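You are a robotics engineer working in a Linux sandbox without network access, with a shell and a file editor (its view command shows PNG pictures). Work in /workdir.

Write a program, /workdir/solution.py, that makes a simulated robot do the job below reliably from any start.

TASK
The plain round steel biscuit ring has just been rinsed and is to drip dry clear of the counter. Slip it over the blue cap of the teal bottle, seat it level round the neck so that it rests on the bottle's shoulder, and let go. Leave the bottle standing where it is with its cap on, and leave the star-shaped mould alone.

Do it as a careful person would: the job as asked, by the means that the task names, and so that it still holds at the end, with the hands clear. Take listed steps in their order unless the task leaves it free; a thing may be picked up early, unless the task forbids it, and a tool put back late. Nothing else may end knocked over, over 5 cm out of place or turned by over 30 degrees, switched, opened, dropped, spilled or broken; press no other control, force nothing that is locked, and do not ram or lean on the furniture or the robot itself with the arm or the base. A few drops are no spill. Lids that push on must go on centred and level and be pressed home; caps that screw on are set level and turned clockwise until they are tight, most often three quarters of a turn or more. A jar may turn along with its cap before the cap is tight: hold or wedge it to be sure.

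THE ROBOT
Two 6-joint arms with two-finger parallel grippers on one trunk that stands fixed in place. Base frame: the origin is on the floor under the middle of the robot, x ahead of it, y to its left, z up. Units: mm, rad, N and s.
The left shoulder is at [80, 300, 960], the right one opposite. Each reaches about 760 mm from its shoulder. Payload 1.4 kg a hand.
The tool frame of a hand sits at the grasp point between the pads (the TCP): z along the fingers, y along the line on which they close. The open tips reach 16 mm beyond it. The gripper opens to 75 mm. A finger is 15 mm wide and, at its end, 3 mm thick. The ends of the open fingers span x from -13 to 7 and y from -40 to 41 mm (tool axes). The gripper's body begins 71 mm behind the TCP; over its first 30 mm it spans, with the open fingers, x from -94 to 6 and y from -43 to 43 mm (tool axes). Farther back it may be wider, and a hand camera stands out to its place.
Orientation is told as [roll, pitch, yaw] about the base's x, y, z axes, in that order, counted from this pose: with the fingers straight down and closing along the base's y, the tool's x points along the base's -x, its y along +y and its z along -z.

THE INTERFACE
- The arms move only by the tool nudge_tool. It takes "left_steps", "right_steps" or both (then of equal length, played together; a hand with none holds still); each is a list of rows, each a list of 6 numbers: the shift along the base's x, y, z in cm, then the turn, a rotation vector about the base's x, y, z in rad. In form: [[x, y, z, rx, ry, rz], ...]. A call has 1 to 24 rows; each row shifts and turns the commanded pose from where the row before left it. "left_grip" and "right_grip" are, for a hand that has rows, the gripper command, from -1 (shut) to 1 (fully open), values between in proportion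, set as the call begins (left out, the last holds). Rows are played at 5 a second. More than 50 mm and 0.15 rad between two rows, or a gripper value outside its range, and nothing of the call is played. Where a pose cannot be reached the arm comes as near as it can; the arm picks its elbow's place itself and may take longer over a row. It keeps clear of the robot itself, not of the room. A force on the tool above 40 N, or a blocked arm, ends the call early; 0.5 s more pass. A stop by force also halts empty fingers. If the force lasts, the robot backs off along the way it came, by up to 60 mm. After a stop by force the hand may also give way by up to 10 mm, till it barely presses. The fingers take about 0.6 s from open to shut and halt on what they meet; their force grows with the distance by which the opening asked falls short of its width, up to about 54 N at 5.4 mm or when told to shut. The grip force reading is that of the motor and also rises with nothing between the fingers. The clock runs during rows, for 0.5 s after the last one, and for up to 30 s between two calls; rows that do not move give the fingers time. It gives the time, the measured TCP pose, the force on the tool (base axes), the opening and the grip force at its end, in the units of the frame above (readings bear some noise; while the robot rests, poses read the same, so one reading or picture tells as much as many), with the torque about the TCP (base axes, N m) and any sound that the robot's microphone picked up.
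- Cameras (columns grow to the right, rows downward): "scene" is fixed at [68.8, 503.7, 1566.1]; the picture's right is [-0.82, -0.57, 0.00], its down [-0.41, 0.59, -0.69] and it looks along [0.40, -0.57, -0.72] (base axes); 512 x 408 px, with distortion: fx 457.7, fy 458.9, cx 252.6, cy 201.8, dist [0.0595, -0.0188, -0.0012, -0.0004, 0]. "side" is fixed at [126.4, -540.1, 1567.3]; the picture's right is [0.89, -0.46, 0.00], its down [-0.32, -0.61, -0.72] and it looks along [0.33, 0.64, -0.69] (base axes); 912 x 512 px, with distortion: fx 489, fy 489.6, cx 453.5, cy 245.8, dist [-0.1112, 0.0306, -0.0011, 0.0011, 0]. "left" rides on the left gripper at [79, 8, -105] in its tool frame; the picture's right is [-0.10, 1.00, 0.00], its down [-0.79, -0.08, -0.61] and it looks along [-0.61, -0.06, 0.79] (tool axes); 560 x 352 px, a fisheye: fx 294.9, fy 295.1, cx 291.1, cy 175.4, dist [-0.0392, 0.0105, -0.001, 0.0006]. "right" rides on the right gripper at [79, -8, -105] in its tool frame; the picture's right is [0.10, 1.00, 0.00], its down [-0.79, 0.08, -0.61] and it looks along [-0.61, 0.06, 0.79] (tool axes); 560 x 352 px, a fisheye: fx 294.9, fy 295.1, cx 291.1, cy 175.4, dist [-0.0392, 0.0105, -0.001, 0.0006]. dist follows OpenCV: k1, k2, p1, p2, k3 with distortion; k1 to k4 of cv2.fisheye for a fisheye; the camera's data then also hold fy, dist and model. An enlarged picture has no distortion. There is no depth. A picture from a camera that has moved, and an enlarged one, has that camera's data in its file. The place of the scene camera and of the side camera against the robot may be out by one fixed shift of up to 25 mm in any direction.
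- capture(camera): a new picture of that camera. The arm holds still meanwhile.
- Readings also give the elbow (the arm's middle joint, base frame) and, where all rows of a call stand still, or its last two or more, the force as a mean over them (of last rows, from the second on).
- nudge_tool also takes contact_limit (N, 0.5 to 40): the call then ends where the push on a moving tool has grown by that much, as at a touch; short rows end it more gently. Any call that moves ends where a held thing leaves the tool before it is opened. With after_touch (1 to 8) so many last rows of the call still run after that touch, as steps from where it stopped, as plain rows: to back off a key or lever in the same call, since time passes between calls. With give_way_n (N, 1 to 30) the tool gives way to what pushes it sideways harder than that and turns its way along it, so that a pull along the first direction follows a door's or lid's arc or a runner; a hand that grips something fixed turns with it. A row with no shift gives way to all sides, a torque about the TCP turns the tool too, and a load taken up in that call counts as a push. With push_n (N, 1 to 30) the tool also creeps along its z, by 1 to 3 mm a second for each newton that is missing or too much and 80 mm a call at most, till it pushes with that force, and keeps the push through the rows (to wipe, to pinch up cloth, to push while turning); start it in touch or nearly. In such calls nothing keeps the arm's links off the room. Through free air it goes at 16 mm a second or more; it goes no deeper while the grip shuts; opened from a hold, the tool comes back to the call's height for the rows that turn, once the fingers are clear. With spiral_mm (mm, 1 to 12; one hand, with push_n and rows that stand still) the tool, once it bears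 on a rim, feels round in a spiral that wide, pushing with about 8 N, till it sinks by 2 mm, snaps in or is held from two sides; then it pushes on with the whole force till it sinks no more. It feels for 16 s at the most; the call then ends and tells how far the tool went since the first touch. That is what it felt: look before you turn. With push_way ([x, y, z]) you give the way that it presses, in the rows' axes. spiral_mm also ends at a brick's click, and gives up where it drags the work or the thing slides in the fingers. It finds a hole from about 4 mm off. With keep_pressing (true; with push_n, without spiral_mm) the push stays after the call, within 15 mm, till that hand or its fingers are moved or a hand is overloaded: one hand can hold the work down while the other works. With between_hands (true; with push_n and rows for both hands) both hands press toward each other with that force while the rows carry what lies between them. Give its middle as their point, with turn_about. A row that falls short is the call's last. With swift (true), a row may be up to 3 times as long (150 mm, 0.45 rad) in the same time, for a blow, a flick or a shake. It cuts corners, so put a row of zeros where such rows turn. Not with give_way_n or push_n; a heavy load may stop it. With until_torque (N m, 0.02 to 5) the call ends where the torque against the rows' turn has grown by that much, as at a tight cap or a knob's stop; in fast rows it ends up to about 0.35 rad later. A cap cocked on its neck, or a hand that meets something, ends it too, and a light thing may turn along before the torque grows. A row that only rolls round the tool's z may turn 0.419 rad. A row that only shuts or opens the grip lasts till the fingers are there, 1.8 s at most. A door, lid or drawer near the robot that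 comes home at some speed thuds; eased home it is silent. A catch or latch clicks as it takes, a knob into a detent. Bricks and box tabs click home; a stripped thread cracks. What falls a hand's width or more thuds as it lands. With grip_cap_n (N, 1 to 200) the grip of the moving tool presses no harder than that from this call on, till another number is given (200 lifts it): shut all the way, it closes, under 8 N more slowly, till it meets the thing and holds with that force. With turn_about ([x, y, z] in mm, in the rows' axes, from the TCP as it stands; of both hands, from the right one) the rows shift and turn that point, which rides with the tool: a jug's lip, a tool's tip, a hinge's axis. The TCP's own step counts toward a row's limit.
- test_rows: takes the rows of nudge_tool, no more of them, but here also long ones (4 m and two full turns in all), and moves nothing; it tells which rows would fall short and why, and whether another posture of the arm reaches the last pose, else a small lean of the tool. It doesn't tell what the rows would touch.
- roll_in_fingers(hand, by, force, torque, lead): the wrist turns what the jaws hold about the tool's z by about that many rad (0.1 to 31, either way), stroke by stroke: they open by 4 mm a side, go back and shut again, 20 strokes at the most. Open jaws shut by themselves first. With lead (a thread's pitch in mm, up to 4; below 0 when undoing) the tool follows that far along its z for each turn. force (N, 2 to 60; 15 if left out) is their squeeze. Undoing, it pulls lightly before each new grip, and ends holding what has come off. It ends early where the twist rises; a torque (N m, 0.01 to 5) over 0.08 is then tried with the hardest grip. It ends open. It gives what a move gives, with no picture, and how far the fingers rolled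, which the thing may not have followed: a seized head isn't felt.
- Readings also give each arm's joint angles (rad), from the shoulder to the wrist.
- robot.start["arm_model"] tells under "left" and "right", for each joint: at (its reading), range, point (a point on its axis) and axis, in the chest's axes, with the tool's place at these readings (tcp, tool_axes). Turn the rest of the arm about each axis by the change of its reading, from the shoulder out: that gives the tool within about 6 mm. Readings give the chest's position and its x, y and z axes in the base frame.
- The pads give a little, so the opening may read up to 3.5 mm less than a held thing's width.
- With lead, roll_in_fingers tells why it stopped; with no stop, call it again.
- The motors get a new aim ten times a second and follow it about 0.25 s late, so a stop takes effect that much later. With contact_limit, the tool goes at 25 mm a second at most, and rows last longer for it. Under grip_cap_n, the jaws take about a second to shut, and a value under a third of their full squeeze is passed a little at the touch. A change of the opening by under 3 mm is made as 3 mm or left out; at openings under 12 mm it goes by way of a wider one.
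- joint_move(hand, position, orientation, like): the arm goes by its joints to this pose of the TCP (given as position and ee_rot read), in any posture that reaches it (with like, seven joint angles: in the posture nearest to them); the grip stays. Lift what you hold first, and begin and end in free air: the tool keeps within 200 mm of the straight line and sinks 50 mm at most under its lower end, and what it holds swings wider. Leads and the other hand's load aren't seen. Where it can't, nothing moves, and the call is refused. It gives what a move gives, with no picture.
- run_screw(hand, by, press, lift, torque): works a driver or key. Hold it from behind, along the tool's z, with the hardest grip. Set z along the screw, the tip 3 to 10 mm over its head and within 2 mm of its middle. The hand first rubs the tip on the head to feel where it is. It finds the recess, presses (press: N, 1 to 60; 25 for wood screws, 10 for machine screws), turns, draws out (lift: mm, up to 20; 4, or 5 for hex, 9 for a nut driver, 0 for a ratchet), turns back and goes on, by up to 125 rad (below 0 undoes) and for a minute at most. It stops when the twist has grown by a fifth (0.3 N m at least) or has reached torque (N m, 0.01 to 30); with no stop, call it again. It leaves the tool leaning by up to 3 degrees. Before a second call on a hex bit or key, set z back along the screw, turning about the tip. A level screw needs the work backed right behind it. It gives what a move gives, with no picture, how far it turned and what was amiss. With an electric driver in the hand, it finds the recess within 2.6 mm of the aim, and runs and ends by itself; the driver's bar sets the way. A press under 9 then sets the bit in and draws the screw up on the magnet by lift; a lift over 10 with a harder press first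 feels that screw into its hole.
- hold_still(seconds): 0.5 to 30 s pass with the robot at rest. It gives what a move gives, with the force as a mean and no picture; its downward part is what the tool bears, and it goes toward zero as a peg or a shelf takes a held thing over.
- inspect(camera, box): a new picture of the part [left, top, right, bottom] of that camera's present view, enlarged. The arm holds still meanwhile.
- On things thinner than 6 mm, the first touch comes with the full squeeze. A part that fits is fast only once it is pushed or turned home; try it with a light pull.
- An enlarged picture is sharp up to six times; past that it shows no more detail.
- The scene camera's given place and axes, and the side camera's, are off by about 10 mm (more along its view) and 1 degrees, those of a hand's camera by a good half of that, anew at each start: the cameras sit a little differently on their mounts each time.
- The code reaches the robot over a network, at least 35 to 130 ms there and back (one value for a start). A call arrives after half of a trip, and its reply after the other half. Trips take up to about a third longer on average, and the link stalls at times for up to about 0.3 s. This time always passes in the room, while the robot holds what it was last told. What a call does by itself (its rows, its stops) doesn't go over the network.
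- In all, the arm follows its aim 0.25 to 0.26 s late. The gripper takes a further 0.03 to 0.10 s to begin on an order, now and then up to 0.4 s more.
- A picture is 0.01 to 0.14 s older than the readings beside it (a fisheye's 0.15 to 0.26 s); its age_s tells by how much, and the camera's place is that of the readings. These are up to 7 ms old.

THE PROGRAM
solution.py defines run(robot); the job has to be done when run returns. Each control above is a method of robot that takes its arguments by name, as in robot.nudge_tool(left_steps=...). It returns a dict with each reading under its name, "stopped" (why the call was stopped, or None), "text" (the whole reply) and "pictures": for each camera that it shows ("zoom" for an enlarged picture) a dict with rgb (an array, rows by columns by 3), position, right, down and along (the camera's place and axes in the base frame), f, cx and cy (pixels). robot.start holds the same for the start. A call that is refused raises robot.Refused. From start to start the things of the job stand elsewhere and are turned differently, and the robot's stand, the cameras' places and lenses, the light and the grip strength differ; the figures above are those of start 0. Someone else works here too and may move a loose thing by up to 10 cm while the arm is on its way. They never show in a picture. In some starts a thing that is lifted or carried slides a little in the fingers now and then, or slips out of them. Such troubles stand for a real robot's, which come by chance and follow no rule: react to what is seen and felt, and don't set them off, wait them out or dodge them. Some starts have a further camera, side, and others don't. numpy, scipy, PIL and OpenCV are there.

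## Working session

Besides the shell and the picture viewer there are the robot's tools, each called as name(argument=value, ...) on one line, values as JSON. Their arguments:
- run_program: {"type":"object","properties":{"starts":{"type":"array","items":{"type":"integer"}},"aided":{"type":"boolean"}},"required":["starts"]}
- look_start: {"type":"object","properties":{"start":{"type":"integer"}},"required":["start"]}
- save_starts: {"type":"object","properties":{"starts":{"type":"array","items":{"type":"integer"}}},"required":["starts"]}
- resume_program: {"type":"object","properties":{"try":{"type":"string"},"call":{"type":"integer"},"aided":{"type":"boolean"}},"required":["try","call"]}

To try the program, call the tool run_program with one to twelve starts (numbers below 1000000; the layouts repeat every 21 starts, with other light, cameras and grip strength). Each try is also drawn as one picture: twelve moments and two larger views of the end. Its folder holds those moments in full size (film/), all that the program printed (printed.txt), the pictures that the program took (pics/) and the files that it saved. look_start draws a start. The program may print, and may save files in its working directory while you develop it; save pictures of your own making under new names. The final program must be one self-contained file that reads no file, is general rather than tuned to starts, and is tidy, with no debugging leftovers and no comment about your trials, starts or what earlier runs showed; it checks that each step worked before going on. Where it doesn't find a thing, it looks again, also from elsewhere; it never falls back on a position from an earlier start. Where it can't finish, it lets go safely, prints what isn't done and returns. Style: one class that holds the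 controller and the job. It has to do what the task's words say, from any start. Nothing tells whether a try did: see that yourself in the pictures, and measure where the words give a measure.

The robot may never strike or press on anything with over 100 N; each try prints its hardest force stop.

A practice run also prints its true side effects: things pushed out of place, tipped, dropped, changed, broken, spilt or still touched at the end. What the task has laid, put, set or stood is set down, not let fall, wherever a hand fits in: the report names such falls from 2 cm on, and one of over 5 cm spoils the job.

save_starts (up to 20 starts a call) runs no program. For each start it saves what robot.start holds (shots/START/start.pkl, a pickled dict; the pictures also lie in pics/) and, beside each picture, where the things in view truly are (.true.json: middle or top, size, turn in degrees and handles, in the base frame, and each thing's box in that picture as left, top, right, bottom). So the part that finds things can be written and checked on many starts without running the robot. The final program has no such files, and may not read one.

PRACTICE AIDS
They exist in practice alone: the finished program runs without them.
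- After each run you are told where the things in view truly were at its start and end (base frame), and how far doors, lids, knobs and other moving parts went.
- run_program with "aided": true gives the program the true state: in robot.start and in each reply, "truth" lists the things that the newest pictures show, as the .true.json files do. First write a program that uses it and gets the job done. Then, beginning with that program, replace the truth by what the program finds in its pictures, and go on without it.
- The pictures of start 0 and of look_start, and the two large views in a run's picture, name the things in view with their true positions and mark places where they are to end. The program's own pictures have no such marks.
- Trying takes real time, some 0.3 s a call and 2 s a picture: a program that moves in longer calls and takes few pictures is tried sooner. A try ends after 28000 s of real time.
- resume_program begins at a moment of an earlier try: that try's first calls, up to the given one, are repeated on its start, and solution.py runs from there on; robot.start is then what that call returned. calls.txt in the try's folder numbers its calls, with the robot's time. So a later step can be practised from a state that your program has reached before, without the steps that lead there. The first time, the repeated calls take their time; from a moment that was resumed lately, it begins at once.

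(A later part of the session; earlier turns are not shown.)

View /tmp/last_024s.png

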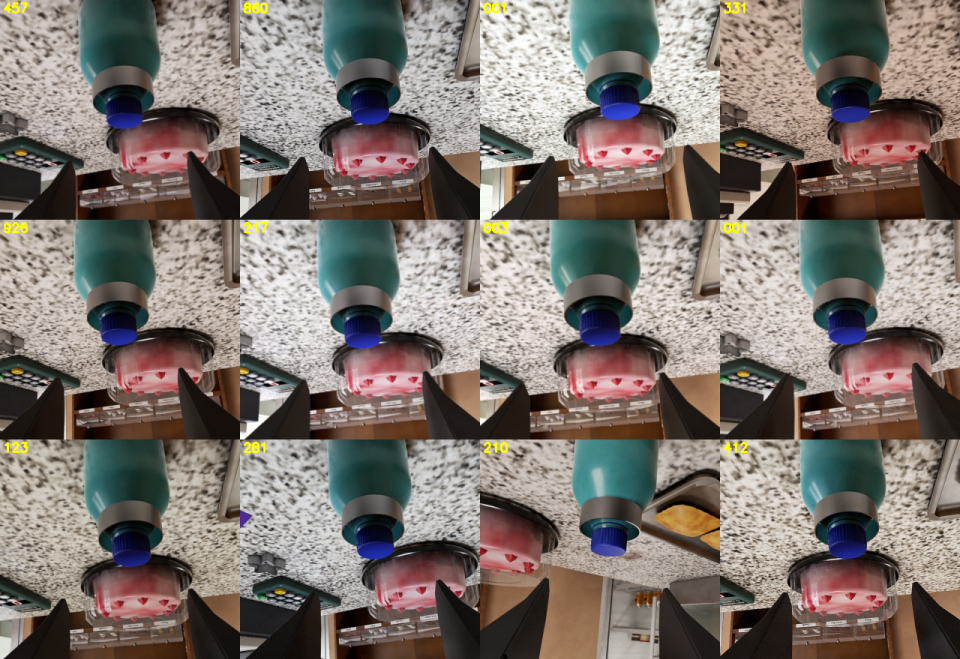

